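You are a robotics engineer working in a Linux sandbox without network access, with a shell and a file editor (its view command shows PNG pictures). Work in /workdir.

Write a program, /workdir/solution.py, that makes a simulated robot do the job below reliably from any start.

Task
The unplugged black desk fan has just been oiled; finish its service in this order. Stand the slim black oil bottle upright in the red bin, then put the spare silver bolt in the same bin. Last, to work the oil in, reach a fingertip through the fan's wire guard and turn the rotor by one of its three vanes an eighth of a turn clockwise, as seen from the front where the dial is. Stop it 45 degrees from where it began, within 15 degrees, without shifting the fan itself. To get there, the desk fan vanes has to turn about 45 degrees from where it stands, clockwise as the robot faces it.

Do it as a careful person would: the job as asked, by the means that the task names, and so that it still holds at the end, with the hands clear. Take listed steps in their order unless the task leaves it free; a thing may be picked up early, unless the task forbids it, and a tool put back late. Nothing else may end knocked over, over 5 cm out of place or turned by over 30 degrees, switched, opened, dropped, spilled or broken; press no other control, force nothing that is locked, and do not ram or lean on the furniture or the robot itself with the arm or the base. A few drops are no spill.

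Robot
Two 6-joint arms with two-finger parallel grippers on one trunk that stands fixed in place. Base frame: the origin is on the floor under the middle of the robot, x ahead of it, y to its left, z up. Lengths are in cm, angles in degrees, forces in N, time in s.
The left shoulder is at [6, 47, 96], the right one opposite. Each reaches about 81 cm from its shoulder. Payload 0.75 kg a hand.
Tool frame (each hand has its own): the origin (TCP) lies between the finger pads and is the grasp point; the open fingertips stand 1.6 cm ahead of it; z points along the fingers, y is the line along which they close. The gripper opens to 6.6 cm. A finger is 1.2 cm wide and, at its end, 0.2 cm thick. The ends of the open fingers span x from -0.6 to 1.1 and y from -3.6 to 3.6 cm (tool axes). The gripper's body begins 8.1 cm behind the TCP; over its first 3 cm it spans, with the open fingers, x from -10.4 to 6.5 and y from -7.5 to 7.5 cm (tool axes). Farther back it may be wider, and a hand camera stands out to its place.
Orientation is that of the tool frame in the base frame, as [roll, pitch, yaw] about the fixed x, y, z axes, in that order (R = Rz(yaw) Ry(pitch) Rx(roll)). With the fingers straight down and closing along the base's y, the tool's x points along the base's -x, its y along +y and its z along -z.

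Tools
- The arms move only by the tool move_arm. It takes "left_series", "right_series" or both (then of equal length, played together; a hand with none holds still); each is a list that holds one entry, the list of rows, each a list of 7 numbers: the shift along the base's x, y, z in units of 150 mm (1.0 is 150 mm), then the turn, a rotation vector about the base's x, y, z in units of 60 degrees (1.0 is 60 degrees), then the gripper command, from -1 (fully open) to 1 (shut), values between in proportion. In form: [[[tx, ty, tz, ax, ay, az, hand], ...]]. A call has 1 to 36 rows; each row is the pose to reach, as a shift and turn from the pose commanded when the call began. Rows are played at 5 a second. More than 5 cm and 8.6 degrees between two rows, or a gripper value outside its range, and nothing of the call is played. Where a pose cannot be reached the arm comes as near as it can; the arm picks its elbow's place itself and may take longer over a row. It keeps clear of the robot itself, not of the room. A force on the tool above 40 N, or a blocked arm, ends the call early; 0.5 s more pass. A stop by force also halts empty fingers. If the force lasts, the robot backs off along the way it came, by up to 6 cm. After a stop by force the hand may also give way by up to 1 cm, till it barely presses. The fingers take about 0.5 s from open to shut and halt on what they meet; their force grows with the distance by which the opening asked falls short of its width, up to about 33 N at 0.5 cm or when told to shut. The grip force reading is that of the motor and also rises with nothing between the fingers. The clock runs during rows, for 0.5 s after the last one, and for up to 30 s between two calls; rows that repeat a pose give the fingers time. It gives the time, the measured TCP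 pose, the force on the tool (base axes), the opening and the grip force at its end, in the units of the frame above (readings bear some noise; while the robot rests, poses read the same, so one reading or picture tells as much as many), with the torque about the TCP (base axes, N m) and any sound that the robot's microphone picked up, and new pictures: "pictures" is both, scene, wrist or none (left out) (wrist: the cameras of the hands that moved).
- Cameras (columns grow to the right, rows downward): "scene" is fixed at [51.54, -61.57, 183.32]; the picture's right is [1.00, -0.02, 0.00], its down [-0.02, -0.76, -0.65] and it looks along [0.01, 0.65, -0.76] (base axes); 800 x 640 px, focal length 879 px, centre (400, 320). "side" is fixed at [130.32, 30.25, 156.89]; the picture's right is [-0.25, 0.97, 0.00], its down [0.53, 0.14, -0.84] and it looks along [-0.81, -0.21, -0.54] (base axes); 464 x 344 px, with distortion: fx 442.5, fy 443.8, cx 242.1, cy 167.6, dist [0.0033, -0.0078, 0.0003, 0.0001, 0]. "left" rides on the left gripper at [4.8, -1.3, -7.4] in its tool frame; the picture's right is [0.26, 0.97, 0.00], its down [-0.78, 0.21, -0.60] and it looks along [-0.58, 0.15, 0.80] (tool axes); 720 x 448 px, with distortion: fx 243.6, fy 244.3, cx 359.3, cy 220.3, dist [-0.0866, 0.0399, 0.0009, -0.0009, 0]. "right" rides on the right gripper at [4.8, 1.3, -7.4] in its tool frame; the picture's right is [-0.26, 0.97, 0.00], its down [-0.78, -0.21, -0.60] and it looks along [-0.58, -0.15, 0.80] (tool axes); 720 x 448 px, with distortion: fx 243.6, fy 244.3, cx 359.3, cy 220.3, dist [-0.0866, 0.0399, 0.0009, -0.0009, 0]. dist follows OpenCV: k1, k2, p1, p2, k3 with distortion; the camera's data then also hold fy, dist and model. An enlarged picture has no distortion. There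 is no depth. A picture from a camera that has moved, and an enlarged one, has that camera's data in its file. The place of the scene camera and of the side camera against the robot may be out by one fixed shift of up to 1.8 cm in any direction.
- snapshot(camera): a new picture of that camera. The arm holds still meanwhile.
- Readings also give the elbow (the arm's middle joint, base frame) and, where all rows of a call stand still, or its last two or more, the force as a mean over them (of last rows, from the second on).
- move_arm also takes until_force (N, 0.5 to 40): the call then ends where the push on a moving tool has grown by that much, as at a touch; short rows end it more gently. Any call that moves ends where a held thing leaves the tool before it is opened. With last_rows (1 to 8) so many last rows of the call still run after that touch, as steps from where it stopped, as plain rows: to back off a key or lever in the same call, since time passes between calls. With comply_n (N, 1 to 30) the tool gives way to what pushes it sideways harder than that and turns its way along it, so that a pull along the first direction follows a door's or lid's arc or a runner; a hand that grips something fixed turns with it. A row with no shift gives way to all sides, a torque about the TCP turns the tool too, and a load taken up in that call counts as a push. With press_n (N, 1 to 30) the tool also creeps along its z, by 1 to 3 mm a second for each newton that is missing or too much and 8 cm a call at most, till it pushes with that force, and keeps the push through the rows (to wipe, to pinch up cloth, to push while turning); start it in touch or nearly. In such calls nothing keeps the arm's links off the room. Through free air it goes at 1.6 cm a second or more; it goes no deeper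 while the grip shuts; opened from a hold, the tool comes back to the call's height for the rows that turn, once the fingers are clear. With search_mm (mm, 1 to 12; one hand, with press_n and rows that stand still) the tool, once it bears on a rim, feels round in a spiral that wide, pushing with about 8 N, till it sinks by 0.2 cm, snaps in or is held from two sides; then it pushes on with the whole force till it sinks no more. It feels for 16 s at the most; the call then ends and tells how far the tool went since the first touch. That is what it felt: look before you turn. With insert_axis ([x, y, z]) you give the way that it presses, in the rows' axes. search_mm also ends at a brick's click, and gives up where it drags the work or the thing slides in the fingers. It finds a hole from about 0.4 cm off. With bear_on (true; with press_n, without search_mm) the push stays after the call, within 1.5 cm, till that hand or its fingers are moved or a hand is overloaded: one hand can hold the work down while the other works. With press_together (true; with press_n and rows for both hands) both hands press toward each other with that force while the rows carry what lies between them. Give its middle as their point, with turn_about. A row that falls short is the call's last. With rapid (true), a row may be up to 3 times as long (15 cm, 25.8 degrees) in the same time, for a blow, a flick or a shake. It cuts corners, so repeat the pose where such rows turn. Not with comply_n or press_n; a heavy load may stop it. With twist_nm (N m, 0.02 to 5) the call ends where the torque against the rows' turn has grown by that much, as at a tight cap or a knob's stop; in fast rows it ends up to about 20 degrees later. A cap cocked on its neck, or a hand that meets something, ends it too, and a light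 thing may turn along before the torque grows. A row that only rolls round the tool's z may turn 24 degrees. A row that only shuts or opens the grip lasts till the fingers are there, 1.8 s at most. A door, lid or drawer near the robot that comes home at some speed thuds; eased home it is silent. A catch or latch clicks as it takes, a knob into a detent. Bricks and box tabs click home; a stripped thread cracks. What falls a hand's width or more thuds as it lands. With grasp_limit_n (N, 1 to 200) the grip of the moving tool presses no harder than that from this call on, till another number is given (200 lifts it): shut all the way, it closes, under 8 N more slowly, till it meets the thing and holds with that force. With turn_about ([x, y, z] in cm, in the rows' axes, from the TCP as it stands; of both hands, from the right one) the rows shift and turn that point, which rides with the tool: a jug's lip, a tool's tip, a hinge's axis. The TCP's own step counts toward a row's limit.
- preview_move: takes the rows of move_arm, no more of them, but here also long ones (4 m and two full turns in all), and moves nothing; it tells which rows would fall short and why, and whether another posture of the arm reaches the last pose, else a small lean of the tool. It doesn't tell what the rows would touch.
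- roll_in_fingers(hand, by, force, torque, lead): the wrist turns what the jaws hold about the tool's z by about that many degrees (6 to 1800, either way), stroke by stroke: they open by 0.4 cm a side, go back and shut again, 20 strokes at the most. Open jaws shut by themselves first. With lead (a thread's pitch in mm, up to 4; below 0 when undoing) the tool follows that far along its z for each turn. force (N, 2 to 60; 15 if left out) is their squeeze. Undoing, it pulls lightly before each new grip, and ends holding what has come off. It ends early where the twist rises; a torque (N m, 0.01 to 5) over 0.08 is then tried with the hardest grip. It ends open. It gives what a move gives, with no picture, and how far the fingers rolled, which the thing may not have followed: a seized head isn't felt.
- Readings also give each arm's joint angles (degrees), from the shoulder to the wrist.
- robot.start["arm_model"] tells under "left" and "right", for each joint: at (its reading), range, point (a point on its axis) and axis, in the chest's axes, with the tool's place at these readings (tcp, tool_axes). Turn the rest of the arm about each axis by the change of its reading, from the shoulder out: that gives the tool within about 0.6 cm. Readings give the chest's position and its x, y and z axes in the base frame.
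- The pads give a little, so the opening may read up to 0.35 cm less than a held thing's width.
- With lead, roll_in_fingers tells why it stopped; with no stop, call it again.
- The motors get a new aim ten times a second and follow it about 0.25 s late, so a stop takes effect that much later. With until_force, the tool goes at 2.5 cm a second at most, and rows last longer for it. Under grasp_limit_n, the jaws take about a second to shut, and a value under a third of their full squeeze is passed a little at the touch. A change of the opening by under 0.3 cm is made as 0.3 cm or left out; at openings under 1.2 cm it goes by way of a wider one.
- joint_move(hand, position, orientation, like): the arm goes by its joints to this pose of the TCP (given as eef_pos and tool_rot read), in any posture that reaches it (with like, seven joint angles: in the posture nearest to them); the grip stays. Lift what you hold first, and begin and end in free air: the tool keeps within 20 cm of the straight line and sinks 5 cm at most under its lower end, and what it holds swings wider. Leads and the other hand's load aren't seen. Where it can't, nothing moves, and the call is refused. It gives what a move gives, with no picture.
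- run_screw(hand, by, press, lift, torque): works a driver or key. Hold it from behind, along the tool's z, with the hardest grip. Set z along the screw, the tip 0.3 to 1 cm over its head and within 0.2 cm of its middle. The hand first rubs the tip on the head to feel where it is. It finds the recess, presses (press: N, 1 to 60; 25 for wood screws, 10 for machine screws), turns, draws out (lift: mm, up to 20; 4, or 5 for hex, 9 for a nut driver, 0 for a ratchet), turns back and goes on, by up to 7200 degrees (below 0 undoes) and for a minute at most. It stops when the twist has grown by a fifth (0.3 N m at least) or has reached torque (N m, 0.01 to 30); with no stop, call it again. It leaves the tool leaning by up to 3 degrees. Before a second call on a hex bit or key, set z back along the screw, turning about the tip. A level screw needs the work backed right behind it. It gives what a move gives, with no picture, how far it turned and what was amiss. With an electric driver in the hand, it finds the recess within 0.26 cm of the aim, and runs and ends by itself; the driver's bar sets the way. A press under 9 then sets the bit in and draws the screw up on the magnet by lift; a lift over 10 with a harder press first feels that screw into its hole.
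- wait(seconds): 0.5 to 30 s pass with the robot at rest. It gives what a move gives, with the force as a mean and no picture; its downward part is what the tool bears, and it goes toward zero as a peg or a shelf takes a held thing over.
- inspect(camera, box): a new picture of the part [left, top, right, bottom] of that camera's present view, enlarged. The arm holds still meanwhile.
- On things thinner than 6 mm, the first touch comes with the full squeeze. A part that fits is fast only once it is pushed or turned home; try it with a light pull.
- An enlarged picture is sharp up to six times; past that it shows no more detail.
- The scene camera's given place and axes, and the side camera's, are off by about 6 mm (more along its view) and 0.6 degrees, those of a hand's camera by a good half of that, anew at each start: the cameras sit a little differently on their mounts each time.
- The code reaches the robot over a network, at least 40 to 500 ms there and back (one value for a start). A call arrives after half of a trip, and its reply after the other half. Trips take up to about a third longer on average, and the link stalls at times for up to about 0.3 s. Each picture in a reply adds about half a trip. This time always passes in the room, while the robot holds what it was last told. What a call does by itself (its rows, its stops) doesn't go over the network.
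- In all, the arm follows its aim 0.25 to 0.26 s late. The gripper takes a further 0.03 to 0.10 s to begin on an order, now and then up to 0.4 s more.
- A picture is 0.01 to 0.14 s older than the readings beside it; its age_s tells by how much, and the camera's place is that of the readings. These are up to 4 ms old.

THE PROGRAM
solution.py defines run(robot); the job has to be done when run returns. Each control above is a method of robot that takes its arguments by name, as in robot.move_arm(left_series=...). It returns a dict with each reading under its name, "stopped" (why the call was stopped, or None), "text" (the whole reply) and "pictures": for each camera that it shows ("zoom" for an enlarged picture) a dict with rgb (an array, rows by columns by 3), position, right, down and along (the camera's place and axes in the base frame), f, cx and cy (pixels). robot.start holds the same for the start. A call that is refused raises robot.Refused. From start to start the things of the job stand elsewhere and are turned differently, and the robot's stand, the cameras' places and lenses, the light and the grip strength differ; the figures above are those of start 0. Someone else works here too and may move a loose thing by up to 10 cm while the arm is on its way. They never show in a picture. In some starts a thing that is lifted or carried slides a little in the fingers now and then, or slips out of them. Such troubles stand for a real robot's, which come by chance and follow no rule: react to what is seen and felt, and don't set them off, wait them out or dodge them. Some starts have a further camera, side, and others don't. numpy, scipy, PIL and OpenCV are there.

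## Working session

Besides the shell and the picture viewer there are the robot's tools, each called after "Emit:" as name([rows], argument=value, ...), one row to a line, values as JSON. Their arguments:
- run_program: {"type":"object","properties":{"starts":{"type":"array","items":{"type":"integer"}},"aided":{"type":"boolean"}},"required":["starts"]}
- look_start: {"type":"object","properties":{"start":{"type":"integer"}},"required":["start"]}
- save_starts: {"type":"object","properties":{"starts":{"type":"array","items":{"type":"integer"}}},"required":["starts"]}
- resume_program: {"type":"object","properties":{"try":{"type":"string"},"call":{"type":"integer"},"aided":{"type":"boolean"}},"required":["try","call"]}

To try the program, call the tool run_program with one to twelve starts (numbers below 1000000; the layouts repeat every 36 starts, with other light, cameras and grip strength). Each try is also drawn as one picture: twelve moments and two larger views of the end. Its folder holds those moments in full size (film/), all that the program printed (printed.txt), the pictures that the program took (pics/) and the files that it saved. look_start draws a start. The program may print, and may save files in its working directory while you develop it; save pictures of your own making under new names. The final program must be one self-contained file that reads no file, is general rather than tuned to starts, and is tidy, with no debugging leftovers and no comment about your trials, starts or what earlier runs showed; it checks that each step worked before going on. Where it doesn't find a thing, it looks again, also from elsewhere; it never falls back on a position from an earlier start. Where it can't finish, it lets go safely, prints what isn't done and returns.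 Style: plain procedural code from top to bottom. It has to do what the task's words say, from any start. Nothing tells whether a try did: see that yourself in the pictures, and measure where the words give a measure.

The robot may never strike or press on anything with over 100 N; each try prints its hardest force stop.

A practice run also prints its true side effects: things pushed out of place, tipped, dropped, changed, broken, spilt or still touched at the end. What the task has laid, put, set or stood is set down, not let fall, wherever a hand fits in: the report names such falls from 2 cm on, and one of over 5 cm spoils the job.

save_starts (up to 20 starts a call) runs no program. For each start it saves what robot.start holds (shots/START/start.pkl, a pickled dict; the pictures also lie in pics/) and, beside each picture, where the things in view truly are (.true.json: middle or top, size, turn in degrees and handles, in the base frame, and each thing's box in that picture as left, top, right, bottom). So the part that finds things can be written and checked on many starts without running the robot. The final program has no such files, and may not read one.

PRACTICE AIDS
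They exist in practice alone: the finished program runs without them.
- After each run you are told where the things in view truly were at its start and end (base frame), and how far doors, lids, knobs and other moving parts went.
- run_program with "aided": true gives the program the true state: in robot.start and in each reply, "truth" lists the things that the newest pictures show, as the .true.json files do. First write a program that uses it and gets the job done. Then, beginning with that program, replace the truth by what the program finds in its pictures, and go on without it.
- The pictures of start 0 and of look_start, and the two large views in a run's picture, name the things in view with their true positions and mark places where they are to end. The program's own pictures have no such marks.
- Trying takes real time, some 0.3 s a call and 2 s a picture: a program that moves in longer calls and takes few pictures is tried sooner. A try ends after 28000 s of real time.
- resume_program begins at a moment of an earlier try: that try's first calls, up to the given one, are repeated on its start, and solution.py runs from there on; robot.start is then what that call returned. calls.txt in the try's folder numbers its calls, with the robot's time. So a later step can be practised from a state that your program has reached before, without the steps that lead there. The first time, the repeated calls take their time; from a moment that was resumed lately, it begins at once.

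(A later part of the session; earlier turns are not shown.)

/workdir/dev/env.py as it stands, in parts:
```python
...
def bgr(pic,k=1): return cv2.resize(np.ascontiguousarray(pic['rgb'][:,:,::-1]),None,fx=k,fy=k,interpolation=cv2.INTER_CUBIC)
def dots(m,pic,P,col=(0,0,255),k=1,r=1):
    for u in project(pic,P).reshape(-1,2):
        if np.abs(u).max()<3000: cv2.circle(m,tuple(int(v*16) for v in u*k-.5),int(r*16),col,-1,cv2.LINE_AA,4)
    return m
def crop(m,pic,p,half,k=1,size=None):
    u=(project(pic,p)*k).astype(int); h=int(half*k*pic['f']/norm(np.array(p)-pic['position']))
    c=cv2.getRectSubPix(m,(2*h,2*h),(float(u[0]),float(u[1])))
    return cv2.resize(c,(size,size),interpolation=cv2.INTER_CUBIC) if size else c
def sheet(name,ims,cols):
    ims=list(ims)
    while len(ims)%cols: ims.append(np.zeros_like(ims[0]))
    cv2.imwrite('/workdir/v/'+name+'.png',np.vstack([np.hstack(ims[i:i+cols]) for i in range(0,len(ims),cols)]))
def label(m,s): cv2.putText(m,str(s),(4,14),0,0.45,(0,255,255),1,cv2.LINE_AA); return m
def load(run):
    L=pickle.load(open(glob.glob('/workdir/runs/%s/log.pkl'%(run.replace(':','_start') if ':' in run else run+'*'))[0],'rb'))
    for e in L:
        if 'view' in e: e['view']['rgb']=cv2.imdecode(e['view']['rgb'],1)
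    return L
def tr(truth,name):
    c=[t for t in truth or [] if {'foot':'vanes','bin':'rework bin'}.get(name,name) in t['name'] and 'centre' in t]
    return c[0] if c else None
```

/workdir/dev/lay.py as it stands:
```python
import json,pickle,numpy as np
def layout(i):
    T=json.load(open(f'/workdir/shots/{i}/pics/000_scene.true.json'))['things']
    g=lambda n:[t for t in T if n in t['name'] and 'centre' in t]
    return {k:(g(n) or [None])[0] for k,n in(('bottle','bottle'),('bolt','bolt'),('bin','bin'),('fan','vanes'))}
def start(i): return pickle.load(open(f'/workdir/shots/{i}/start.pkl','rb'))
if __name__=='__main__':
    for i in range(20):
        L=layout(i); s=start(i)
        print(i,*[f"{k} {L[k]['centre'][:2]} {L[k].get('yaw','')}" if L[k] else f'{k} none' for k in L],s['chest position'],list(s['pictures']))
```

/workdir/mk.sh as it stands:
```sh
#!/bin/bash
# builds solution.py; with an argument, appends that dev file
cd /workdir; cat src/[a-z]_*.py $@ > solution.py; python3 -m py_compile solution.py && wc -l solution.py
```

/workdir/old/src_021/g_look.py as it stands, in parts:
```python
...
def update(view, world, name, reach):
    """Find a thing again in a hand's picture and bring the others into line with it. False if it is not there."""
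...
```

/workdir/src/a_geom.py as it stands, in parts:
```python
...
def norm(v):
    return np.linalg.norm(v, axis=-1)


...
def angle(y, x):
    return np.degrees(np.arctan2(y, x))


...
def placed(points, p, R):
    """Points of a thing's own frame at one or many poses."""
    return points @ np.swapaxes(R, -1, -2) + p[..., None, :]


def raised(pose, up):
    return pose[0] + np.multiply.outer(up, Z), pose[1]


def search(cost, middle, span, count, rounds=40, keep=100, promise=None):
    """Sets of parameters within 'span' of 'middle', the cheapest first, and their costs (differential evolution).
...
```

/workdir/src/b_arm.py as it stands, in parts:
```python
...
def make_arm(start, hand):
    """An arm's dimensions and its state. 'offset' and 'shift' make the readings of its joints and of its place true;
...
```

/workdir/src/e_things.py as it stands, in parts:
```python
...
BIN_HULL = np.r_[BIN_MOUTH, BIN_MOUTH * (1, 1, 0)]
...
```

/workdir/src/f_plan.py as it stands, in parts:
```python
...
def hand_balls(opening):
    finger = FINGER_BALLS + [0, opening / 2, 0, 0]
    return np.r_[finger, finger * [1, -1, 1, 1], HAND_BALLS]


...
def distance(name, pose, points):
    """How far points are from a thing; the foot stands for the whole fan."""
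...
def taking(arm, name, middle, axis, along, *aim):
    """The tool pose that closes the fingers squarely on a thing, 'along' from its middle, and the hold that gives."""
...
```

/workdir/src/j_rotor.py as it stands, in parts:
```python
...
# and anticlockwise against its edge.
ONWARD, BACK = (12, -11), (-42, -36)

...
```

```bash
cd /workdir; grep -E "guard d|FACE|STOP|SOUND" runs/032_start65/trace.txt | cut -c1-170; cat dev/r3.py | head -40; cat mont.py 2>/dev/null | head -20; ls runs/032_start62 runs/032_start62/film
```

```text
[135 373s] FACE [ 69.7 -26.3 111.4] [ 1.3 -0.7 -0.8] vane 0.0 true -0.0
[138 385s]  guard d-7.0 sc 0.47 tip x -8.38 r 15.55 a 11.0 jump 0.23 true [72.0, -25.0, 111.5] [1.0, 0.0, 0.0] -0.0
[140 388s]  guard d-3.0 sc 0.41 tip x -5.34 r 13.13 a 10.8 jump 0.08 true [72.0, -25.0, 111.5] [1.0, 0.0, 0.0] -0.0
[142 390s]  guard d-1.3 sc 0.41 tip x -3.92 r 12.19 a 12.5 jump 0.13 true [72.0, -25.0, 111.5] [1.0, 0.0, 0.0] -0.0
[144 392s]  guard d0.0 sc 0.45 tip x -2.68 r 11.63 a 10.9 jump 0.10 true [72.0, -25.0, 111.5] [1.0, 0.0, 0.0] -0.0
[146 394s]  guard d1.0 sc 0.43 tip x -1.75 r 11.09 a 12.8 jump 0.07 true [72.0, -25.0, 111.5] [1.0, 0.0, 0.0] -0.0
[148 396s]  guard d1.8 sc 0.43 tip x -1.05 r 10.70 a 9.6 jump 0.11 true [72.0, -25.0, 111.5] [1.0, 0.0, 0.0] -0.0
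[150 398s]  guard d2.5 sc 0.40 tip x -0.42 r 10.39 a 5.7 jump 0.02 true [72.0, -25.0, 111.5] [1.0, 0.0, 0.0] -0.0
[152 401s]  guard d2.5 sc 0.44 tip x -0.56 r 10.53 a 1.2 jump 0.17 true [72.0, -25.0, 111.5] [1.0, 0.0, 0.0] -0.0
[154 403s]  guard d2.5 sc 0.37 tip x -0.31 r 10.31 a -3.9 jump 0.27 true [72.0, -25.0, 111.5] [1.0, 0.0, 0.0] 1.4
[156 406s]  guard d2.4 sc 0.40 tip x -0.60 r 10.74 a -11.1 jump 0.26 true [72.0, -25.0, 111.5] [1.0, 0.0, 0.0] 4.9
[158 409s]  guard d2.4 sc 0.40 tip x -0.70 r 10.22 a -13.0 jump 0.27 true [72.0, -25.0, 111.5] [1.0, 0.0, 0.0] 7.6
[160 411s]  guard d2.4 sc 0.43 tip x -0.75 r 10.40 a -22.2 jump 0.07 true [72.0, -25.0, 111.5] [1.0, 0.0, 0.0] 13.3
[162 414s]  guard d2.3 sc 0.43 tip x -0.79 r 10.65 a -28.7 jump 0.13 true [72.0, -25.0, 111.5] [1.0, 0.0, 0.0] 17.5
[164 416s]  guard d2.3 sc 0.44 tip x -0.85 r 10.70 a -33.1 jump 0.08 true [72.0, -25.0, 111.5] [1.0, 0.0, 0.0] 20.5
[166 418s]  guard d2.3 sc 0.47 tip x -0.86 r 10.77 a -39.1 jump 0.04 true [72.0, -25.0, 111.5] [1.0, 0.0, 0.0] 26.3
[168 421s]  guard d2.2 sc 0.46 tip x -0.83 r 10.70 a -44.1 jump 0.15 true [72.0, -25.0, 111.5] [1.0, 0.0, 0.0] 32.0
[170 423s]  guard d2.2 sc 0.45 tip x -0.99 r 10.65 a -50.4 jump 0.08 true [72.0, -25.0, 111.5] [1.0, 0.0, 0.0] 35.2
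[172 426s]  guard d2.2 sc 0.45 tip x -1.00 r 10.85 a -56.3 jump 0.22 true [72.0, -25.0, 111.5] [1.0, 0.0, 0.0] 40.5
[174 428s]  guard d2.1 sc 0.49 tip x -0.98 r 10.64 a -58.7 jump 0.12 true [72.0, -25.0, 111.5] [1.0, 0.0, 0.0] 43.6
[176 431s]  guard d1.6 sc 0.43 tip x -0.98 r 10.67 a -61.2 jump 0.92 true [71.6, -25.8, 111.6] [1.0, -0.01, 0.02] 44.4
[178 434s]  guard d0.8 sc 0.49 tip x -2.08 r 11.56 a -47.9 jump 0.62 true [72.0, -25.5, 111.5] [1.0, -0.05, 0.0] 47.0
[183 447s] FACE [ 69.6 -26.6 111.5] [-1.3 -0.2 -3.9] vane -47.0 true 47.0
from env import *
import glob
for d in sorted(glob.glob('/workdir/runs/%s_start*'%sys.argv[1])):
    run=d.split('/')[-1].replace('_start',':'); L=[e for e in load(run) if e['tag']=='track_guard' and e['depth']>1.9]
    rows=[]
    for e in L:
        p,R=e['arms']['right']['pose']; o=[]
        for fan in (e['fan0'],e['fan']):
            Q=(p+R@TIP-fan[0])@upright(fan)[1]; a=angle(Q[2],-Q[1])
            o.append((norm(Q[1:])-11.76-.12*cosd(12*a))*cosd(30.3)+(Q[0]+2.77)*sind(30.3))
        rows.append((a,o[0],o[1]-o[0]))
    A=np.array(rows); print(run.ljust(8),'servo',' '.join('%3.0f'%(100*v) for v in A[:,1]),' jump',' '.join('%3.0f'%(100*v) for v in A[:,2]))
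print(A[:,0].round())
import sys,cv2,numpy as np
out,cols,w,h=sys.argv[1],int(sys.argv[2]),int(sys.argv[3]),int(sys.argv[4])
ims=[]
for f in sys.argv[5:]:
    m=cv2.imread(f); s=min(w/m.shape[1],h/m.shape[0]); m=cv2.resize(m,None,fx=s,fy=s,interpolation=cv2.INTER_AREA if s<1 else cv2.INTER_CUBIC)
    c=np.zeros((h,w,3),np.uint8); c[:m.shape[0],:m.shape[1]]=m[:h,:w]; cv2.putText(c,f.split('/')[-1][:-4],(4,14),0,0.5,(0,255,255),1); ims.append(c)
while len(ims)%cols: ims.append(np.zeros_like(ims[0]))
cv2.imwrite(out,np.vstack([np.hstack(ims[i:i+cols]) for i in range(0,len(ims),cols)]))
runs/032_start62:
calls.txt
film
film.png
log.pkl
pics
printed.txt
solution.py
trace.txt

runs/032_start62/film:
00_0s.png
01_45s.png
02_80s.png
03_122s.png
04_185s.png
05_224s.png
06_299s.png
07_382s.png
08_466s.png
09_537s.png
10_640s.png
11_744s.png
```

```bash
cd /workdir; cat > dev/r4.py <<'E'
import sys,glob,re,numpy as np
for run in sys.argv[1:]:
  for f in sorted(glob.glob('/workdir/runs/%s_start*/trace.txt'%run)):
    rows=[]
    for l in open(f):
        m=re.search(r'guard d(\S+) sc (\S+) tip x (\S+) r (\S+) a (\S+) jump (\S+) true (\[.*?\]) (\[.*?\]) (\S+)',l)
        if m: rows.append([float(m.group(k)) for k in range(1,7)]+eval(m.group(7))+eval(m.group(8))+[float(m.group(9))])
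    if not rows: continue
    A=np.array(rows); d=np.linalg.norm(A[:,6:9]-A[0,6:9],axis=1); k=d.argmax()
    print(f.split('/')[-2].ljust(12),'fy %.0f max %.1f at d%.1f a%.0f end %.1f yaw %.1f |'%(A[0,7],d.max(),A[k,0],A[k,4],d[-1],np.degrees(A[-1,10])),' '.join('(x%.2f r%.2f a%.0f v%.0f)'%(r[2],r[3],r[4],r[12]) for r in A[-4:]))
E
python3 dev/r4.py 029 032
```

```text
029_start123 fy -15 max 0.0 at d-7.0 a10 end 0.0 yaw 0.6 | (x-1.07 r10.81 a-55 v38) (x-1.16 r10.81 a-61 v43) (x-1.43 r11.02 a-55 v43) (x-2.09 r11.24 a-48 v43)
029_start158 fy -20 max 0.1 at d2.2 a-46 end 0.1 yaw 0.6 | (x-0.99 r10.91 a-57 v43) (x-1.05 r10.86 a-62 v46) (x-1.56 r11.20 a-58 v46) (x-2.13 r11.45 a-52 v46)
029_start160 fy -20 max 0.0 at d-7.0 a12 end 0.0 yaw 0.0 | (x-0.91 r10.53 a-54 v41) (x-0.97 r10.92 a-60 v46) (x-1.36 r11.23 a-56 v46) (x-2.04 r11.44 a-50 v46)
029_start194 fy -20 max 0.0 at d-7.0 a11 end 0.0 yaw 0.6 | (x-0.92 r10.46 a-53 v40) (x-0.93 r10.80 a-59 v45) (x-1.25 r11.32 a-56 v45) (x-1.96 r11.51 a-48 v45)
029_start197 fy -20 max 0.0 at d-7.0 a10 end 0.0 yaw 0.0 | (x-1.00 r10.91 a-56 v40) (x-1.08 r10.95 a-61 v44) (x-1.44 r11.01 a-56 v45) (x-2.17 r11.33 a-49 v45)
029_start234 fy -15 max 0.1 at d2.1 a-58 end 0.0 yaw 0.0 | (x-1.08 r10.62 a-54 v37) (x-1.15 r10.74 a-58 v40) (x-1.28 r11.21 a-54 v42) (x-2.09 r11.50 a-48 v42)
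029_start264 fy -20 max 0.1 at d2.2 a-44 end 0.0 yaw 0.0 | (x-0.94 r10.80 a-54 v40) (x-1.03 r10.99 a-60 v43) (x-1.52 r11.07 a-55 v44) (x-2.17 r11.21 a-49 v44)
029_start269 fy -20 max 0.0 at d-7.0 a11 end 0.0 yaw 0.0 | (x-0.94 r10.67 a-55 v40) (x-0.95 r10.88 a-61 v46) (x-1.53 r10.75 a-56 v46) (x-2.26 r11.18 a-50 v46)
029_start299 fy -15 max 0.0 at d-7.0 a10 end 0.0 yaw 0.0 | (x-1.01 r10.56 a-56 v40) (x-1.07 r10.65 a-58 v42) (x-1.31 r10.72 a-56 v44) (x-1.95 r11.04 a-49 v44)
029_start306 fy -15 max 0.1 at d2.2 a-49 end 0.1 yaw 0.6 | (x-0.94 r10.78 a-54 v39) (x-0.95 r10.57 a-57 v43) (x-1.44 r11.17 a-56 v44) (x-2.18 r11.46 a-49 v44)
029_start360 fy -15 max 0.0 at d-7.0 a11 end 0.0 yaw 0.0 | (x-0.93 r10.50 a-56 v42) (x-0.91 r10.91 a-61 v46) (x-1.44 r11.05 a-56 v46) (x-2.10 r11.18 a-49 v46)
029_start81  fy -20 max 0.1 at d2.3 a-38 end 0.1 yaw 0.6 | (x-1.02 r10.64 a-54 v38) (x-1.01 r10.63 a-59 v43) (x-1.51 r11.12 a-57 v44) (x-2.15 r11.29 a-50 v44)
032_start21  fy -20 max 0.0 at d-7.0 a11 end 0.0 yaw 0.6 | (x-1.07 r10.65 a-57 v40) (x-1.09 r10.71 a-61 v44) (x-1.52 r11.27 a-58 v45) (x-2.13 r11.23 a-50 v45)
032_start44  fy -20 max 0.1 at d2.3 a-38 end 0.1 yaw 0.6 | (x-1.02 r10.73 a-56 v40) (x-1.11 r10.70 a-60 v43) (x-1.51 r11.43 a-57 v44) (x-2.21 r11.90 a-51 v44)
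032_start49  fy -20 max 0.0 at d-7.0 a12 end 0.0 yaw 0.0 | (x-0.88 r10.43 a-54 v42) (x-0.84 r10.59 a-59 v48) (x-1.46 r11.16 a-56 v48) (x-2.08 r11.25 a-50 v48)
032_start50  fy -20 max 0.2 at d2.1 a-57 end 0.1 yaw 0.6 | (x-1.09 r10.60 a-56 v38) (x-1.07 r10.62 a-57 v40) (x-1.29 r11.41 a-58 v46) (x-2.14 r11.76 a-52 v46)
032_start56  fy -20 max 0.4 at d2.1 a-58 end 0.1 yaw 1.1 | (x-1.13 r10.54 a-56 v39) (x-1.13 r10.71 a-58 v41) (x-1.30 r10.81 a-56 v43) (x-2.27 r11.41 a-50 v43)
032_start57  fy -20 max 0.0 at d-7.0 a11 end 0.0 yaw 0.0 | (x-0.86 r10.78 a-55 v42) (x-0.91 r10.68 a-61 v47) (x-1.59 r11.15 a-58 v47) (x-2.15 r11.33 a-52 v47)
032_start62  fy -25 max 0.0 at d-7.0 a12 end 0.0 yaw 0.6 | (x-0.87 r10.59 a-55 v42) (x-0.94 r10.71 a-60 v48) (x-1.52 r11.35 a-58 v48) (x-2.05 r11.28 a-51 v48)
032_start65  fy -25 max 0.9 at d1.6 a-61 end 0.5 yaw -2.9 | (x-1.00 r10.85 a-56 v40) (x-0.98 r10.64 a-59 v44) (x-0.98 r10.67 a-61 v44) (x-2.08 r11.56 a-48 v47)
```

```bash
cd /workdir; ls runs/032_start62/pics | sed -n 30,50p | tr '\n' ' '; cat dev/env.py; python3 mont.py /tmp/m.png 2 720 448 runs/032_start62/film/07_382s.png $(ls runs/032_start62/pics/*.png | grep -E "/(130|132|146)_(left|right)" | head -3)
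```

```text
040_left.png 042_right.json 042_right.png 043_scene.json 043_scene.png 044_side.json 044_side.png 047_right.json 047_right.png 049_right.json 049_right.png 059_left.json 059_left.png 060_scene.json 060_scene.png 061_side.json 061_side.png 098_left.json 098_left.png 099_right.json 099_right.png """dev environment: loads src/*.py into one namespace"""
import glob,pickle,json,sys,time
sys.path.insert(0,'/workdir/dev')
for _f in sorted(glob.glob('/workdir/src/[a-z]_*.py')): exec(compile(open(_f).read(),_f,'exec'))
import lay
np.set_printoptions(precision=2,suppress=True,linewidth=200)
def bgr(pic,k=1): return cv2.resize(np.ascontiguousarray(pic['rgb'][:,:,::-1]),None,fx=k,fy=k,interpolation=cv2.INTER_CUBIC)
def dots(m,pic,P,col=(0,0,255),k=1,r=1):
    for u in project(pic,P).reshape(-1,2):
        if np.abs(u).max()<3000: cv2.circle(m,tuple(int(v*16) for v in u*k-.5),int(r*16),col,-1,cv2.LINE_AA,4)
    return m
def crop(m,pic,p,half,k=1,size=None):
    u=(project(pic,p)*k).astype(int); h=int(half*k*pic['f']/norm(np.array(p)-pic['position']))
    c=cv2.getRectSubPix(m,(2*h,2*h),(float(u[0]),float(u[1])))
    return cv2.resize(c,(size,size),interpolation=cv2.INTER_CUBIC) if size else c
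def sheet(name,ims,cols):
    ims=list(ims)
    while len(ims)%cols: ims.append(np.zeros_like(ims[0]))
    cv2.imwrite('/workdir/v/'+name+'.png',np.vstack([np.hstack(ims[i:i+cols]) for i in range(0,len(ims),cols)]))
def label(m,s): cv2.putText(m,str(s),(4,14),0,0.45,(0,255,255),1,cv2.LINE_AA); return m
def load(run):
    L=pickle.load(open(glob.glob('/workdir/runs/%s/log.pkl'%(run.replace(':','_start') if ':' in run else run+'*'))[0],'rb'))
    for e in L:
        if 'view' in e: e['view']['rgb']=cv2.imdecode(e['view']['rgb'],1)
    return L
def tr(truth,name):
    c=[t for t in truth or [] if {'foot':'vanes','bin':'rework bin'}.get(name,name) in t['name'] and 'centre' in t]
    return c[0] if c else None
```

View /tmp/m.png

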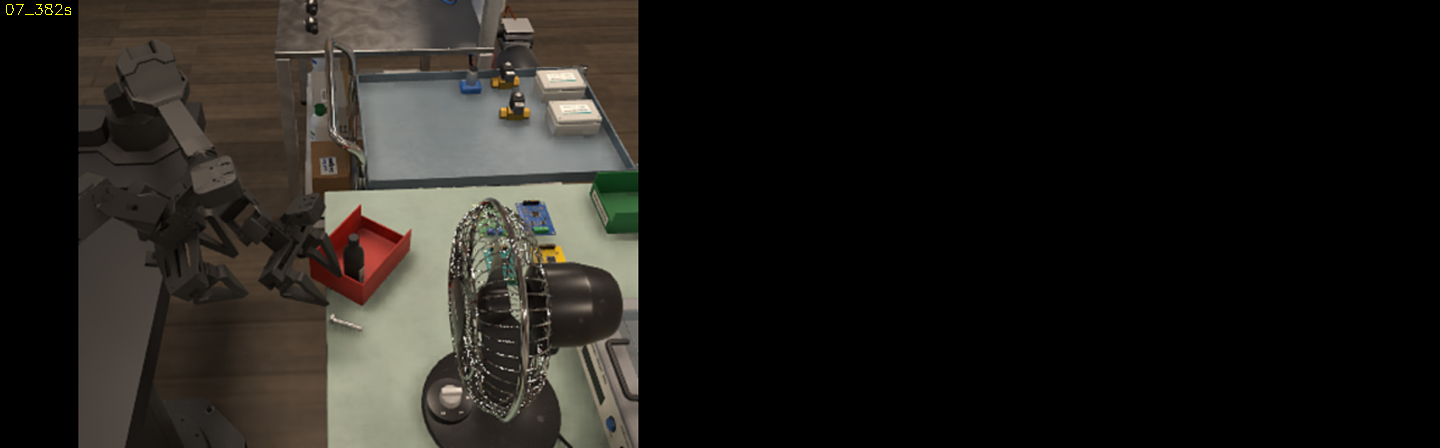

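```bash
cd /workdir/dev; cat > u1.py <<'E'
from sim import *
L=load('032:62')
ims=[]
for e in L:
    if e['tag']=='still_there' and e['call'] in (130,132,150):
        W=e['world']; a=e['arms']['left']; s=lay.start(0); arm=make_arm(s,'left'); arm.update(a)
        print(e['call'],'pose',a['pose'][0],'z',a['pose'][1][:,2],'y',a['pose'][1][:,1],'bin',W['bin'][0],angle(*W['bin'][1][1::-1,0]),tr(e['truth'],'bin') and (tr(e['truth'],'bin')['centre'],tr(e['truth'],'bin')['yaw']),'bolt',W['bolt'][0],W['bolt'][1][:,2])
        m=bgr(e['view']); dots(m,e['view'],placed(BIN_HULL,*W['bin']),(0,255,0),r=2); dots(m,e['view'],placed(np.outer([-2.9,0,2.9],Z),*W['bolt']),(255,0,0),r=2); ims.append(m)
        if e['call']==132:
          for dx in (0,.8):
            for up in (0,2):
                pose,_=taking(arm,'bolt',W['bolt'][0]+dx*X,W['bolt'][1][:,2],*np.array([.6,46.8,21.8,-7.7])); pose=raised(pose,up)
                b=hand_balls(3.4); c=placed(b[:,:3],*pose)
                for n in('bin','bottle'):
                    d=distance(n,W[n],c)-b[:,3]; k=d.argmin(); print(dx,up,n,'%.2f'%d[k],b[k],c[k])
sheet('u1',ims[:2],2)
E
python3 u1.py
```

```text
130 pose [49.02 -7.46 95.32] z [ 0.71 -0.33 -0.62] y [ 0.33  0.94 -0.12] bin [54.95  4.82 85.  ] 142.30349889270545 ([54.7, 4.9, 88.0], 143.0) bolt [51.85 -9.01 85.85] [-0.94  0.34  0.  ]
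132 pose [49.84 -7.95 90.77] z [ 0.71 -0.34 -0.62] y [ 0.36  0.93 -0.09] bin [54.95  4.82 85.  ] 142.30349889270545 ([54.7, 4.9, 88.0], 143.0) bolt [51.61 -8.78 85.85] [-0.93  0.37  0.  ]
0 0 bin 0.56 [ 0.   3.7 -7.5  2.2] [46.7  -2.34 90.95]
0 0 bottle 2.41 [-1.3  3.5 -5.   1.3] [49.18 -3.6  90.43]
0 2 bin 1.24 [ 0.   3.7 -7.5  2.2] [46.7  -2.34 92.95]
0 2 bottle 2.41 [-1.3  3.5 -5.   1.3] [49.18 -3.6  92.43]
0.8 0 bin 0.13 [ 0.   3.7 -7.5  2.2] [47.48 -2.39 90.99]
0.8 0 bottle 1.82 [-1.3  3.5 -5.   1.3] [49.96 -3.64 90.47]
0.8 2 bin 0.89 [ 0.3  3.5 -5.   1.3] [49.   -3.36 91.22]
0.8 2 bottle 1.82 [-1.3  3.5 -5.   1.3] [49.96 -3.64 92.47]
150 pose [49.66 -7.69 90.51] z [ 0.7  -0.34 -0.63] y [ 0.36  0.93 -0.1 ] bin [55.45  4.65 85.  ] 142.9531756881341 ([55.1, 4.8, 88.0], 143.0) bolt [51.56 -8.76 85.85] [-0.93  0.37  0.  ]
```

View /workdir/v/u1.png

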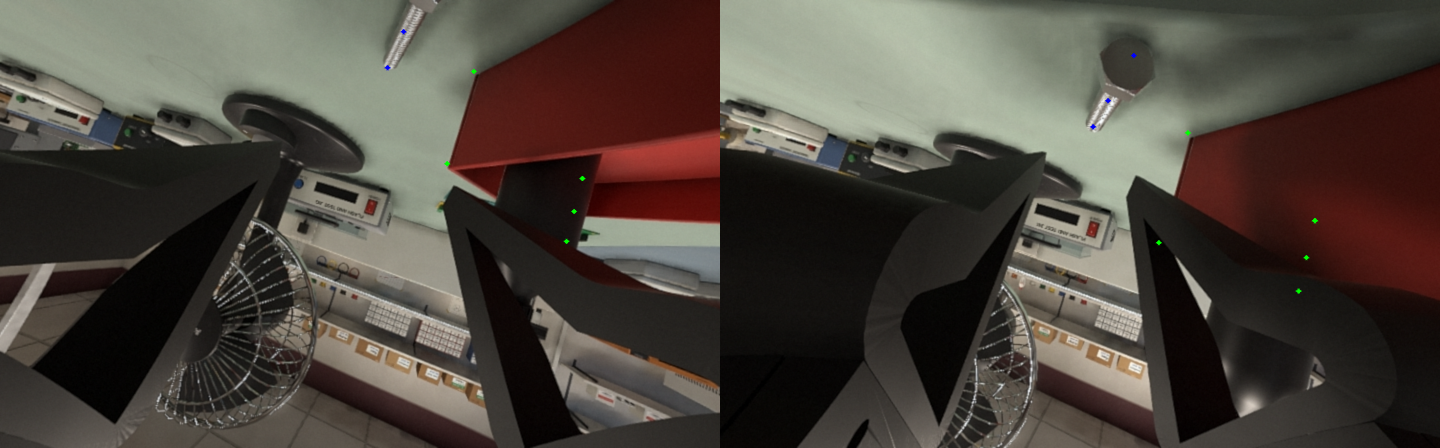

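```bash
cd /workdir; for s in 21 44 49 50; do echo == $s; grep -E "PICK|PUT|touch|watch|still|STOP|SOUND|None|LYING" runs/032_start$s/trace.txt | cut -c1-140; done
```

```text
== 21
[34 198s]  still bottle True [57.  -4.6 91.5] d[0.3 0.1 0. ] moved [-0.  0.  0.] 0.39
[36 201s]  still bottle True [57.  -4.6 91.5] d[0.3 0.1 0. ] moved [ 0.1 -0.   0. ] 0.32
[40 209s] PICK bottle left   (array([ 0.9, -0. ,  0.5]), 'ax -154') w 3.18
[46 224s]  watch [ 70.1  10.  101.7] d[ 0.2 -0.1 -0.1] tilt 1 w 3.18
[75 258s]  touch 0.03 off [ 0.1 -0.3  0.1] tips z 91.45 [-14.7, 5.0, 0.7] w 3.18
[78 265s] PUT bottle [70.3  9.6 91.9] w 5.18
[86 316s]  still bolt True [ 57.4 -22.4  85.8] d[ 0.2  0.  -0.1] moved [-0.1  0.   0. ] 0.44
[88 319s]  still bolt False [ 57.4 -22.4  85.8] d[ 4.7  7.6 -0.1] moved [0. 0. 0.] -0.08
[91 325s] PICK bolt right >  None w 3.39
[99 377s]  still bolt True [ 52.8 -29.9  85.8] d[ 0.1  0.1 -0.1] moved [0.  0.1 0. ] 0.46
[101 380s]  still bolt True [ 52.7 -29.8  85.8] d[ 0.   0.2 -0.1] moved [-0.1  0.1  0. ] 0.46
[112 392s]  touch 0.08 off [0.  0.  0.1] tips z 85.13 [4.8, 2.6, 5.0] w 3.46
[116 399s] PICK bolt right >  (array([ 0.7, -0. ,  1. ]), 'ax -172') w 0.83
[117 409s] STOP stopped in row 8 (right hand): the held thing left the tool; the commanded pose is now the measured one time_s: 408.8 left_e
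[118 411s] PUT bolt None w 0.0
[126 463s]  still bolt True [ 55.5 -14.   85.8] d[0.3 0.1 0.1] moved [0.1 0.1 0. ] 0.45
[128 466s]  still bolt True [ 55.6 -14.   85.8] d[0.4 0.1 0.1] moved [ 0.1 -0.   0. ] 0.49
[136 475s]  touch 0.66 off [0.1 0.1 0.7] tips z 85.29 [7.5, 5.1, 2.5] w 3.36
[140 481s] PICK bolt right >  (array([0.7, 0. , 1.2]), 'ax -173') w 0.83
[157 510s]  touch 0.1 off [0.3 0.3 0.1] tips z 85.62 [-5.6, -5.4, -0.1] w 0.83
[160 516s] PUT bolt [53.5  3.5 86.2] w 2.43
[168 566s]  still bolt True [53.7  4.  85.8] d[0.4 0.2 0.1] moved [ 0.1 -0.   0. ] 0.44
[170 570s]  still bolt True [53.8  3.8 85.8] d[0.5 0.  0.1] moved [ 0.1 -0.1  0. ] 0.30
[178 579s]  touch 0.59 off [ 0.1 -0.   0.6] tips z 85.47 [-8.9, 5.9, -2.8] w 3.38
[182 585s] PICK bolt left   (array([ 1.7, -0. ,  0.7]), 'ax -31') w 0.85
[188 598s]  watch [63.   5.5 95.4] d[ 0.6 -0.   0.2] tilt 46 w 0.85
[211 625s]  touch 0.75 off [ 0.3 -0.2  0.8] tips z 88.04 [14.8, -9.2, -0.8] w 0.85
[214 631s] PUT bolt [63.3  5.1 88.2] w 2.45
== 44
[32 176s]  still bottle True [51.8 -5.2 91.5] d[ 1.1 -0.4  0. ] moved [0.4 0.2 0. ] 0.44
[34 180s]  still bottle True [51.6 -5.2 91.5] d[ 0.9 -0.4  0. ] moved [-0.2 -0.   0. ] 0.39
[38 186s] PICK bottle right   (array([ 0.8, -0. ,  0.6]), 'ax -143') w 3.27
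[44 201s]  watch [ 58.6  -1.4 101.4] d[ 0.8 -0.4 -0. ] tilt 0 w 3.27
[72 227s]  touch -0.03 off [ 0.3 -0.   0. ] tips z 91.18 [3.1, 4.8, 0.4] w 3.27
[75 232s] PUT bottle [59.  -1.2 91.8] w 5.17
[83 280s]  still bolt True [ 51.1 -24.3  85.8] d[ 0.4 -0.3 -0.1] moved [-0.   0.5  0. ] 0.54
[85 282s]  still bolt True [ 51.1 -24.3  85.8] d[ 0.4 -0.3 -0.1] moved [-0. -0.  0.] 0.44
[95 290s]  touch 0.01 off [-0. -0.  0.] tips z 85.05 [-6.6, -3.6, -0.5] w 3.38
[99 295s] PICK bolt right >  (array([ 0.4, -0. ,  0.8]), 'ax -6') w 0.84
[117 320s]  touch 0.04 off [0.1 0.2 0. ] tips z 85.21 [-0.9, -0.3, -1.3] w 0.84
[120 326s] PUT bolt [51.6 -1.8 86.1] w 2.43
[128 373s]  still bolt True [51.9 -1.5 85.8] d[ 0.3 -0.4 -0.1] moved [-0.2  0.2  0. ] 0.50
[130 375s]  still bolt True [51.7 -1.3 85.8] d[ 0.1 -0.2 -0.1] moved [-0.2  0.2  0. ] 0.74
[139 383s]  touch 0.33 off [-0.  -0.1  0.3] tips z 85.18 [-4.0, 3.0, -3.2] w 3.38
[143 388s] PICK bolt left   (array([-0.4,  0. ,  1.7]), 'ax 148') w 0.84
[149 400s]  watch [61.6  4.9 96.3] d[ 0.5 -0.2  0.2] tilt 63 w 0.84
[174 422s]  touch 0.21 off [0.2 0.  0.2] tips z 88.18 [18.6, -14.2, 0.1] w 0.84
[177 428s] PUT bolt [61.8  5.  88.2] w 2.43
== 49
[33 201s]  still bottle True [51.8 -7.1 91.5] d[ 0.3 -0.1  0. ] moved [-0.  -0.2  0. ] 0.38
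[35 205s]  still bottle True [51.8 -6.9 91.5] d[0.3 0.1 0. ] moved [0.  0.2 0. ] 0.43
[39 214s] PICK bottle right   (array([ 0.5, -0. ,  0.3]), 'ax -141') w 3.3
[45 231s]  watch [ 56.8   0.8 101.3] d[ 0.3  0.1 -0.2] tilt 0 w 3.3
[74 270s]  touch -0.05 off [-0.   0.1 -0.1] tips z 90.67 [17.5, 12.7, -0.6] w 3.28
[77 277s] PUT bottle [56.7  0.7 91.7] w 5.19
[85 328s]  still bolt True [ 56.6 -14.5  85.8] d[ 0.4 -0.  -0.1] moved [0.3 0.1 0. ] 0.46
[87 331s]  still bolt False [ 56.6 -14.5  85.8] d[-3.9  7.9 -0.1] moved [0. 0. 0.] -0.08
[90 338s] PICK bolt right >  None w 3.38
[98 390s]  still bolt True [ 60.9 -22.5  85.8] d[ 0.4 -0.1 -0.1] moved [0.3 0.2 0. ] 0.45
[100 393s]  still bolt True [ 60.9 -22.5  85.8] d[ 0.4 -0.1 -0.1] moved [ 0. -0.  0.] 0.42
[109 405s]  touch 0.71 off [0.1 0.1 0.7] tips z 85.07 [9.0, 5.4, 3.0] w 3.38
[113 412s] PICK bolt right >  (array([ 1.7, -0. ,  1. ]), 'ax -4') w 0.83
[131 444s]  touch -0.42 off [ 0.4  0.3 -0.4] tips z 85.00 [3.8, 2.3, -0.3] w 0.83
[134 451s] PUT bolt [51.9 -5.8 85.6] w 2.43
[142 503s]  still bolt True [52.  -5.4 85.8] d[ 0.5  0.3 -0.1] moved [0.3 0.3 0. ] 0.41
[144 506s]  still bolt True [52.7 -5.8 85.8] d[ 1.2 -0.1 -0.1] moved [ 0.7 -0.4  0. ] 0.29
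[153 518s]  touch 0.4 off [0.1 0.  0.4] tips z 85.30 [-2.0, 1.1, -0.1] w 3.42
[157 525s] PICK bolt left   (array([ 0.3, -0. ,  1.4]), 'ax -42') w 0.83
[163 540s]  watch [63.1  6.2 95. ] d[ 1.  -0.5 -0.2] tilt 21 w 0.83
[185 572s]  touch 0.44 off [ 0.1 -0.1  0.4] tips z 87.15 [19.2, -16.1, 2.4] w 0.83
[188 579s] PUT bolt [63.4  6.3 87.7] w 2.43
== 50
[32 186s]  still bottle True [50.9 -2.1 91.5] d[-0.2 -0.5  0. ] moved [-0.7 -0.2  0. ] 0.43
[34 189s]  still bottle True [50.9 -2.2 91.5] d[-0.2 -0.6  0. ] moved [-0. -0.  0.] 0.33
[38 196s] PICK bottle left   (array([0.9, 0. , 0.6]), 'ax -154') w 3.13
[44 213s]  watch [ 70.2  11.6 102. ] d[ 0.  -0.5  0. ] tilt 1 w 3.13
[74 244s]  touch -0.03 off [-0.  -0.3  0.3] tips z 91.68 [-17.5, 5.3, 1.9] w 3.13
[77 249s] PUT bottle [70.2 11.1 92.1] w 5.24
[85 298s]  still bolt True [ 52.5 -14.4  85.8] d[-0.3  0.  -0.1] moved [-0.   0.2  0. ] 0.60
[87 301s]  still bolt True [ 52.6 -14.4  85.8] d[-0.2  0.  -0.1] moved [ 0. -0.  0.] 0.57
[97 311s]  touch 0.38 off [ 0.1 -0.1  0.5] tips z 85.28 [2.4, 0.7, 0.6] w 3.4
[101 316s] PICK bolt right >  (array([-0.1,  0. ,  1.3]), 'ax -16') w 0.82
[119 343s]  touch -0.22 off [ 0.2  0.2 -0.2] tips z 85.40 [2.5, 2.7, 0.4] w 0.82
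[122 348s] PUT bolt [53.2  3.2 86. ] w 2.41
[130 396s]  still bolt True [53.4  3.3 85.8] d[-0.3 -0.2 -0.1] moved [-0.  -0.1  0. ] 0.50
[132 399s]  still bolt True [53.4  3.3 85.8] d[-0.3 -0.2 -0.1] moved [-0.1  0.   0. ] 0.53
[141 408s]  touch 0.32 off [ 0.1 -0.1  0.4] tips z 85.25 [-14.3, 11.3, -1.7] w 3.4
[145 414s] PICK bolt left   (array([-0.4,  0. ,  1.6]), 'ax 153') w 0.85
[151 426s]  watch [64.1  6.3 96.9] d[-0.2 -0.1  0. ] tilt 69 w 0.85
[177 451s]  touch 0.19 off [ 0.  -0.1  0.2] tips z 88.44 [-16.9, 11.0, -4.5] w 0.82
[180 457s] PUT bolt [64.3  6.1 88.4] w 2.41
[186 468s]  find bottle None   -0.03 -0.01 0.06 0.05
```

```bash
cd /workdir; grep -E "find" runs/032_start50/trace.txt | tail -22 | cut -c1-150;  grep -E "find bottle" runs/032_start21/trace.txt | cut -c1-150; cd dev; cat > u2.py <<'E'
from env import *
L=load('032:50'); ims=[]
for e in L:
    if e['tag']=='survey' and 183<=e['call']<=187:
        m=bgr(e['view']); ims.append(label(crop(m,e['view'],np.array([68,10,90.]),14,size=340),'%s %s'%(e['call'],e.get('hand'))))
sheet('u2',ims,4)
E
python3 u2.py
```

```text
[30 149s]  find bin [66.2  8.6 85. ] d[ 0.2 -0.4  0. ] yaw -88  0.46 0.14 0.28 0.31
[30 149s]  find foot [ 73.  -20.6  85. ] d[ 0.1 -0.6  0. ]   0.11 0.19 0.00 0.21
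[30 149s]  find bottle [51.6 -1.9 91.5] d[ 0.5 -0.3  0. ] yaw 0  0.24 0.41 0.11 0.28
[30 149s]  find bolt [ 52.5 -14.5  85.8] d[-0.3 -0.1 -0.1] yaw -94  0.32 0.46 0.47 0.04
[44 213s]  find bin [66.3  9.1 85. ] d[0.3 0.1 0. ] yaw 94  0.20 0.29 0.32
[83 261s]  find bin [66.3  8.6 85. ] d[ 0.3 -0.4  0. ] yaw -88  0.42 0.19 0.23 0.26
[83 261s]  find foot [ 73.1 -20.6  85. ] d[ 0.2 -0.6  0. ]   0.11 0.19 0.00 0.21
[83 261s]  find bottle [70.6 10.9 91.5] d[ 0.4 -0.5 -0.3] yaw -1  0.14 -0.25 0.17 0.07
[83 261s]  find bolt [ 52.6 -14.5  85.8] d[-0.2 -0.1 -0.1] yaw -94  0.35 0.50 0.47 0.04
[128 359s]  find bin [66.2  8.6 85. ] d[ 0.2 -0.4  0. ] yaw -87  0.42 0.24 0.23 0.26
[128 359s]  find foot [ 73.  -20.5  85. ] d[ 0.1 -0.5  0. ]   0.14 0.19 0.00 0.21
[128 359s]  find bottle [72.  12.3 91.5] d[ 1.8  0.9 -0.3] yaw 1  0.13 -0.15 0.20 0.06
[128 359s]  find bolt [53.4  3.4 85.8] d[-0.3 -0.1 -0.1] yaw -51  0.35 0.40 -0.09 -0.02
[151 426s]  find bin [66.4  9.  85. ] d[0.4 0.  0. ] yaw -88  0.27 0.17 0.24
[186 468s]  find bin [66.2  8.6 85. ] d[ 0.2 -0.4  0. ] yaw -87  0.41 0.28 0.23 0.26
[186 468s]  find foot [ 73.1 -20.5  85. ] d[ 0.2 -0.5  0. ]   0.12 0.19 0.00 0.21
[186 468s]  find bottle None   -0.03 -0.01 0.06 0.05
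[186 468s]  find bolt [67.8  6.8 85.8] d[ 0.5  0.3 -0.4] yaw -165  0.23 -0.16 0.07 -0.08
[190 501s]  find bin [66.   8.7 85. ] d[-0.  -0.3  0. ] yaw -87  0.56 0.55 0.41 0.28 0.23 0.26
[190 501s]  find foot [ 72.7 -20.3  85. ] d[-0.2 -0.3  0. ]   0.21 0.14 0.12 0.19 0.00 0.20
[190 501s]  find bottle [70.9 11.7 91.5] d[ 0.7  0.3 -0.3] yaw 0  0.15 0.22 0.16 -0.07 0.20 0.08
[190 501s]  find bolt [67.3  6.4 85.8] d[ 0.  -0.1 -0.4] yaw -160  0.55 -0.11 0.23 -0.10 0.06 -0.08
[0 0s]  find bottle [57.2 -2.8 91.5] d[0.5 1.9 0. ] yaw 1  0.32 0.38
[32 159s]  find bottle [57.  -4.6 91.5] d[0.3 0.1 0. ] yaw -0  0.22 0.30 0.31 0.38
[84 277s]  find bottle [70.6  9.7 91.5] d[ 0.3  0.1 -0.3] yaw -46  0.16 -0.11 0.16 0.16
[97 338s]  find bottle [70.7  9.7 91.5] d[ 0.4  0.1 -0.3] yaw -47  0.17 -0.05 0.16 0.16
[124 425s]  find bottle [70.7  9.7 91.5] d[ 0.4  0.1 -0.3] yaw -48  0.16 -0.05 0.17 0.16
[166 528s]  find bottle [70.6  9.7 91.5] d[ 0.3  0.1 -0.3] yaw -47  0.17 -0.00 0.16 0.16
[220 644s]  find bottle [70.8  9.7 91.5] d[ 0.6  0.2 -0.3] yaw -47  0.17 0.02 0.16 0.16
```

View /workdir/v/u2.png

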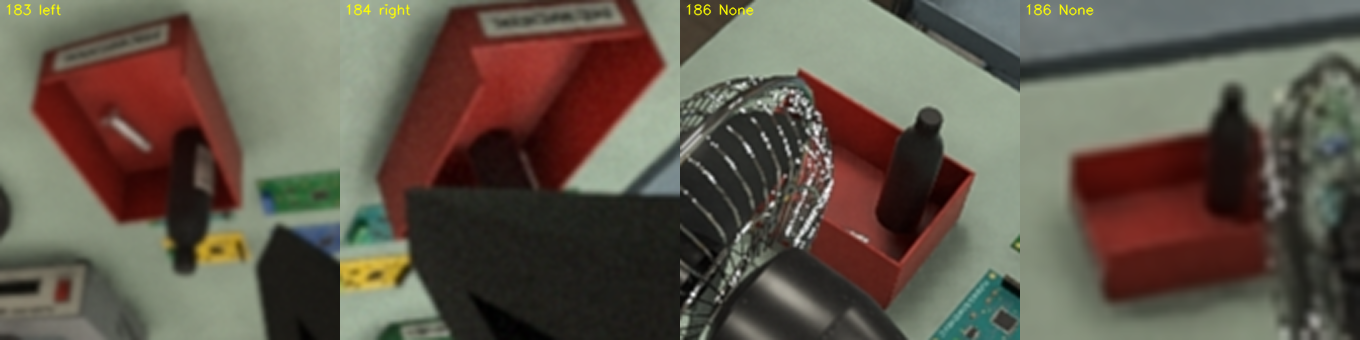

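```bash
cd /workdir; cat > dev/r5.py <<'E'
import sys,glob,re,numpy as np
np.set_printoptions(precision=1,suppress=True,linewidth=200)
S=[];V=[];D=[]
for run in sys.argv[1:]:
  for f in sorted(glob.glob('/workdir/runs/%s_start*/trace.txt'%run)):
    rows=[]
    for l in open(f):
        m=re.search(r'guard d(\S+) sc (\S+) tip x (\S+) r (\S+) a (\S+) jump (\S+) true (\[.*?\]) (\[.*?\]) (\S+)',l)
        if m: rows.append([float(m.group(k)) for k in range(1,7)]+eval(m.group(7))+eval(m.group(8))+[float(m.group(9))])
    A=np.array(rows)
    if len(A)!=21: print(f,len(A)); continue
    S.append(A[:,4]); V.append(A[:,12]); D.append(np.linalg.norm(A[:,6:9]-A[0,6:9],axis=1))
S=np.array(S);V=np.array(V);D=np.array(D)
print('a   ',S.mean(0)[5:]); print('sd  ',S.std(0)[5:]); print('max ',S.max(0)[5:]); print('v   ',V.mean(0)[5:]); print('vsd ',V.std(0)[5:]); print('rock',D.max(0)[5:]); print('n>0 ',(D>0.05).sum(0)[5:])
E
python3 dev/r5.py 029 032
```

```text
a    [  9.6   7.7   2.5  -3.1  -8.7 -14.9 -21.  -26.5 -32.3 -38.4 -43.9 -49.2 -55.1 -59.6 -56.6 -49.8]
sd   [1.8 1.2 1.9 1.7 1.4 1.5 1.  1.3 1.1 0.9 1.  1.  1.1 1.5 1.5 1.3]
max  [ 14.7  10.3   9.1   1.4  -4.8 -12.1 -18.9 -24.1 -29.9 -36.9 -41.8 -47.  -53.3 -56.7 -54.2 -47.6]
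v    [ 0.   0.   0.   0.1  1.4  6.4 11.5 15.9 20.8 25.4 31.  35.9 40.2 44.  45.  45.2]
vsd  [0.  0.  0.  0.3 1.4 1.7 1.5 2.  2.3 1.5 3.1 2.  1.6 2.3 1.5 1.6]
rock [0.  0.  0.  0.  0.  0.  0.  0.  0.  0.1 0.1 0.1 0.1 0.4 0.9 0.5]
n>0  [0 0 0 0 0 0 0 0 0 2 6 6 6 7 7 7]
```

```bash
cd /workdir; sed -i 's/ONWARD, BACK = (12, -11), (-42, -36)/ONWARD, BACK = (12, -8.5), (-42, -36)/' src/j_rotor.py; ./mk.sh; grep -n "ONWARD, BACK" solution.py; python3 -m pyflakes solution.py 2>/dev/null; grep -n -i -E "print\(|open\(|pickle|truth" solution.py; rm -rf old/src_033; cp -r src old/src_033
```

```text
1344 solution.py
1212:ONWARD, BACK = (12, -8.5), (-42, -36)
1327:    print("Not done: %s; %s." % (", ".join(steps), reason))
1342:        print("Done: bottle and bolt are in the bin, and the rotor has turned by %.0f degrees." % turned)
```

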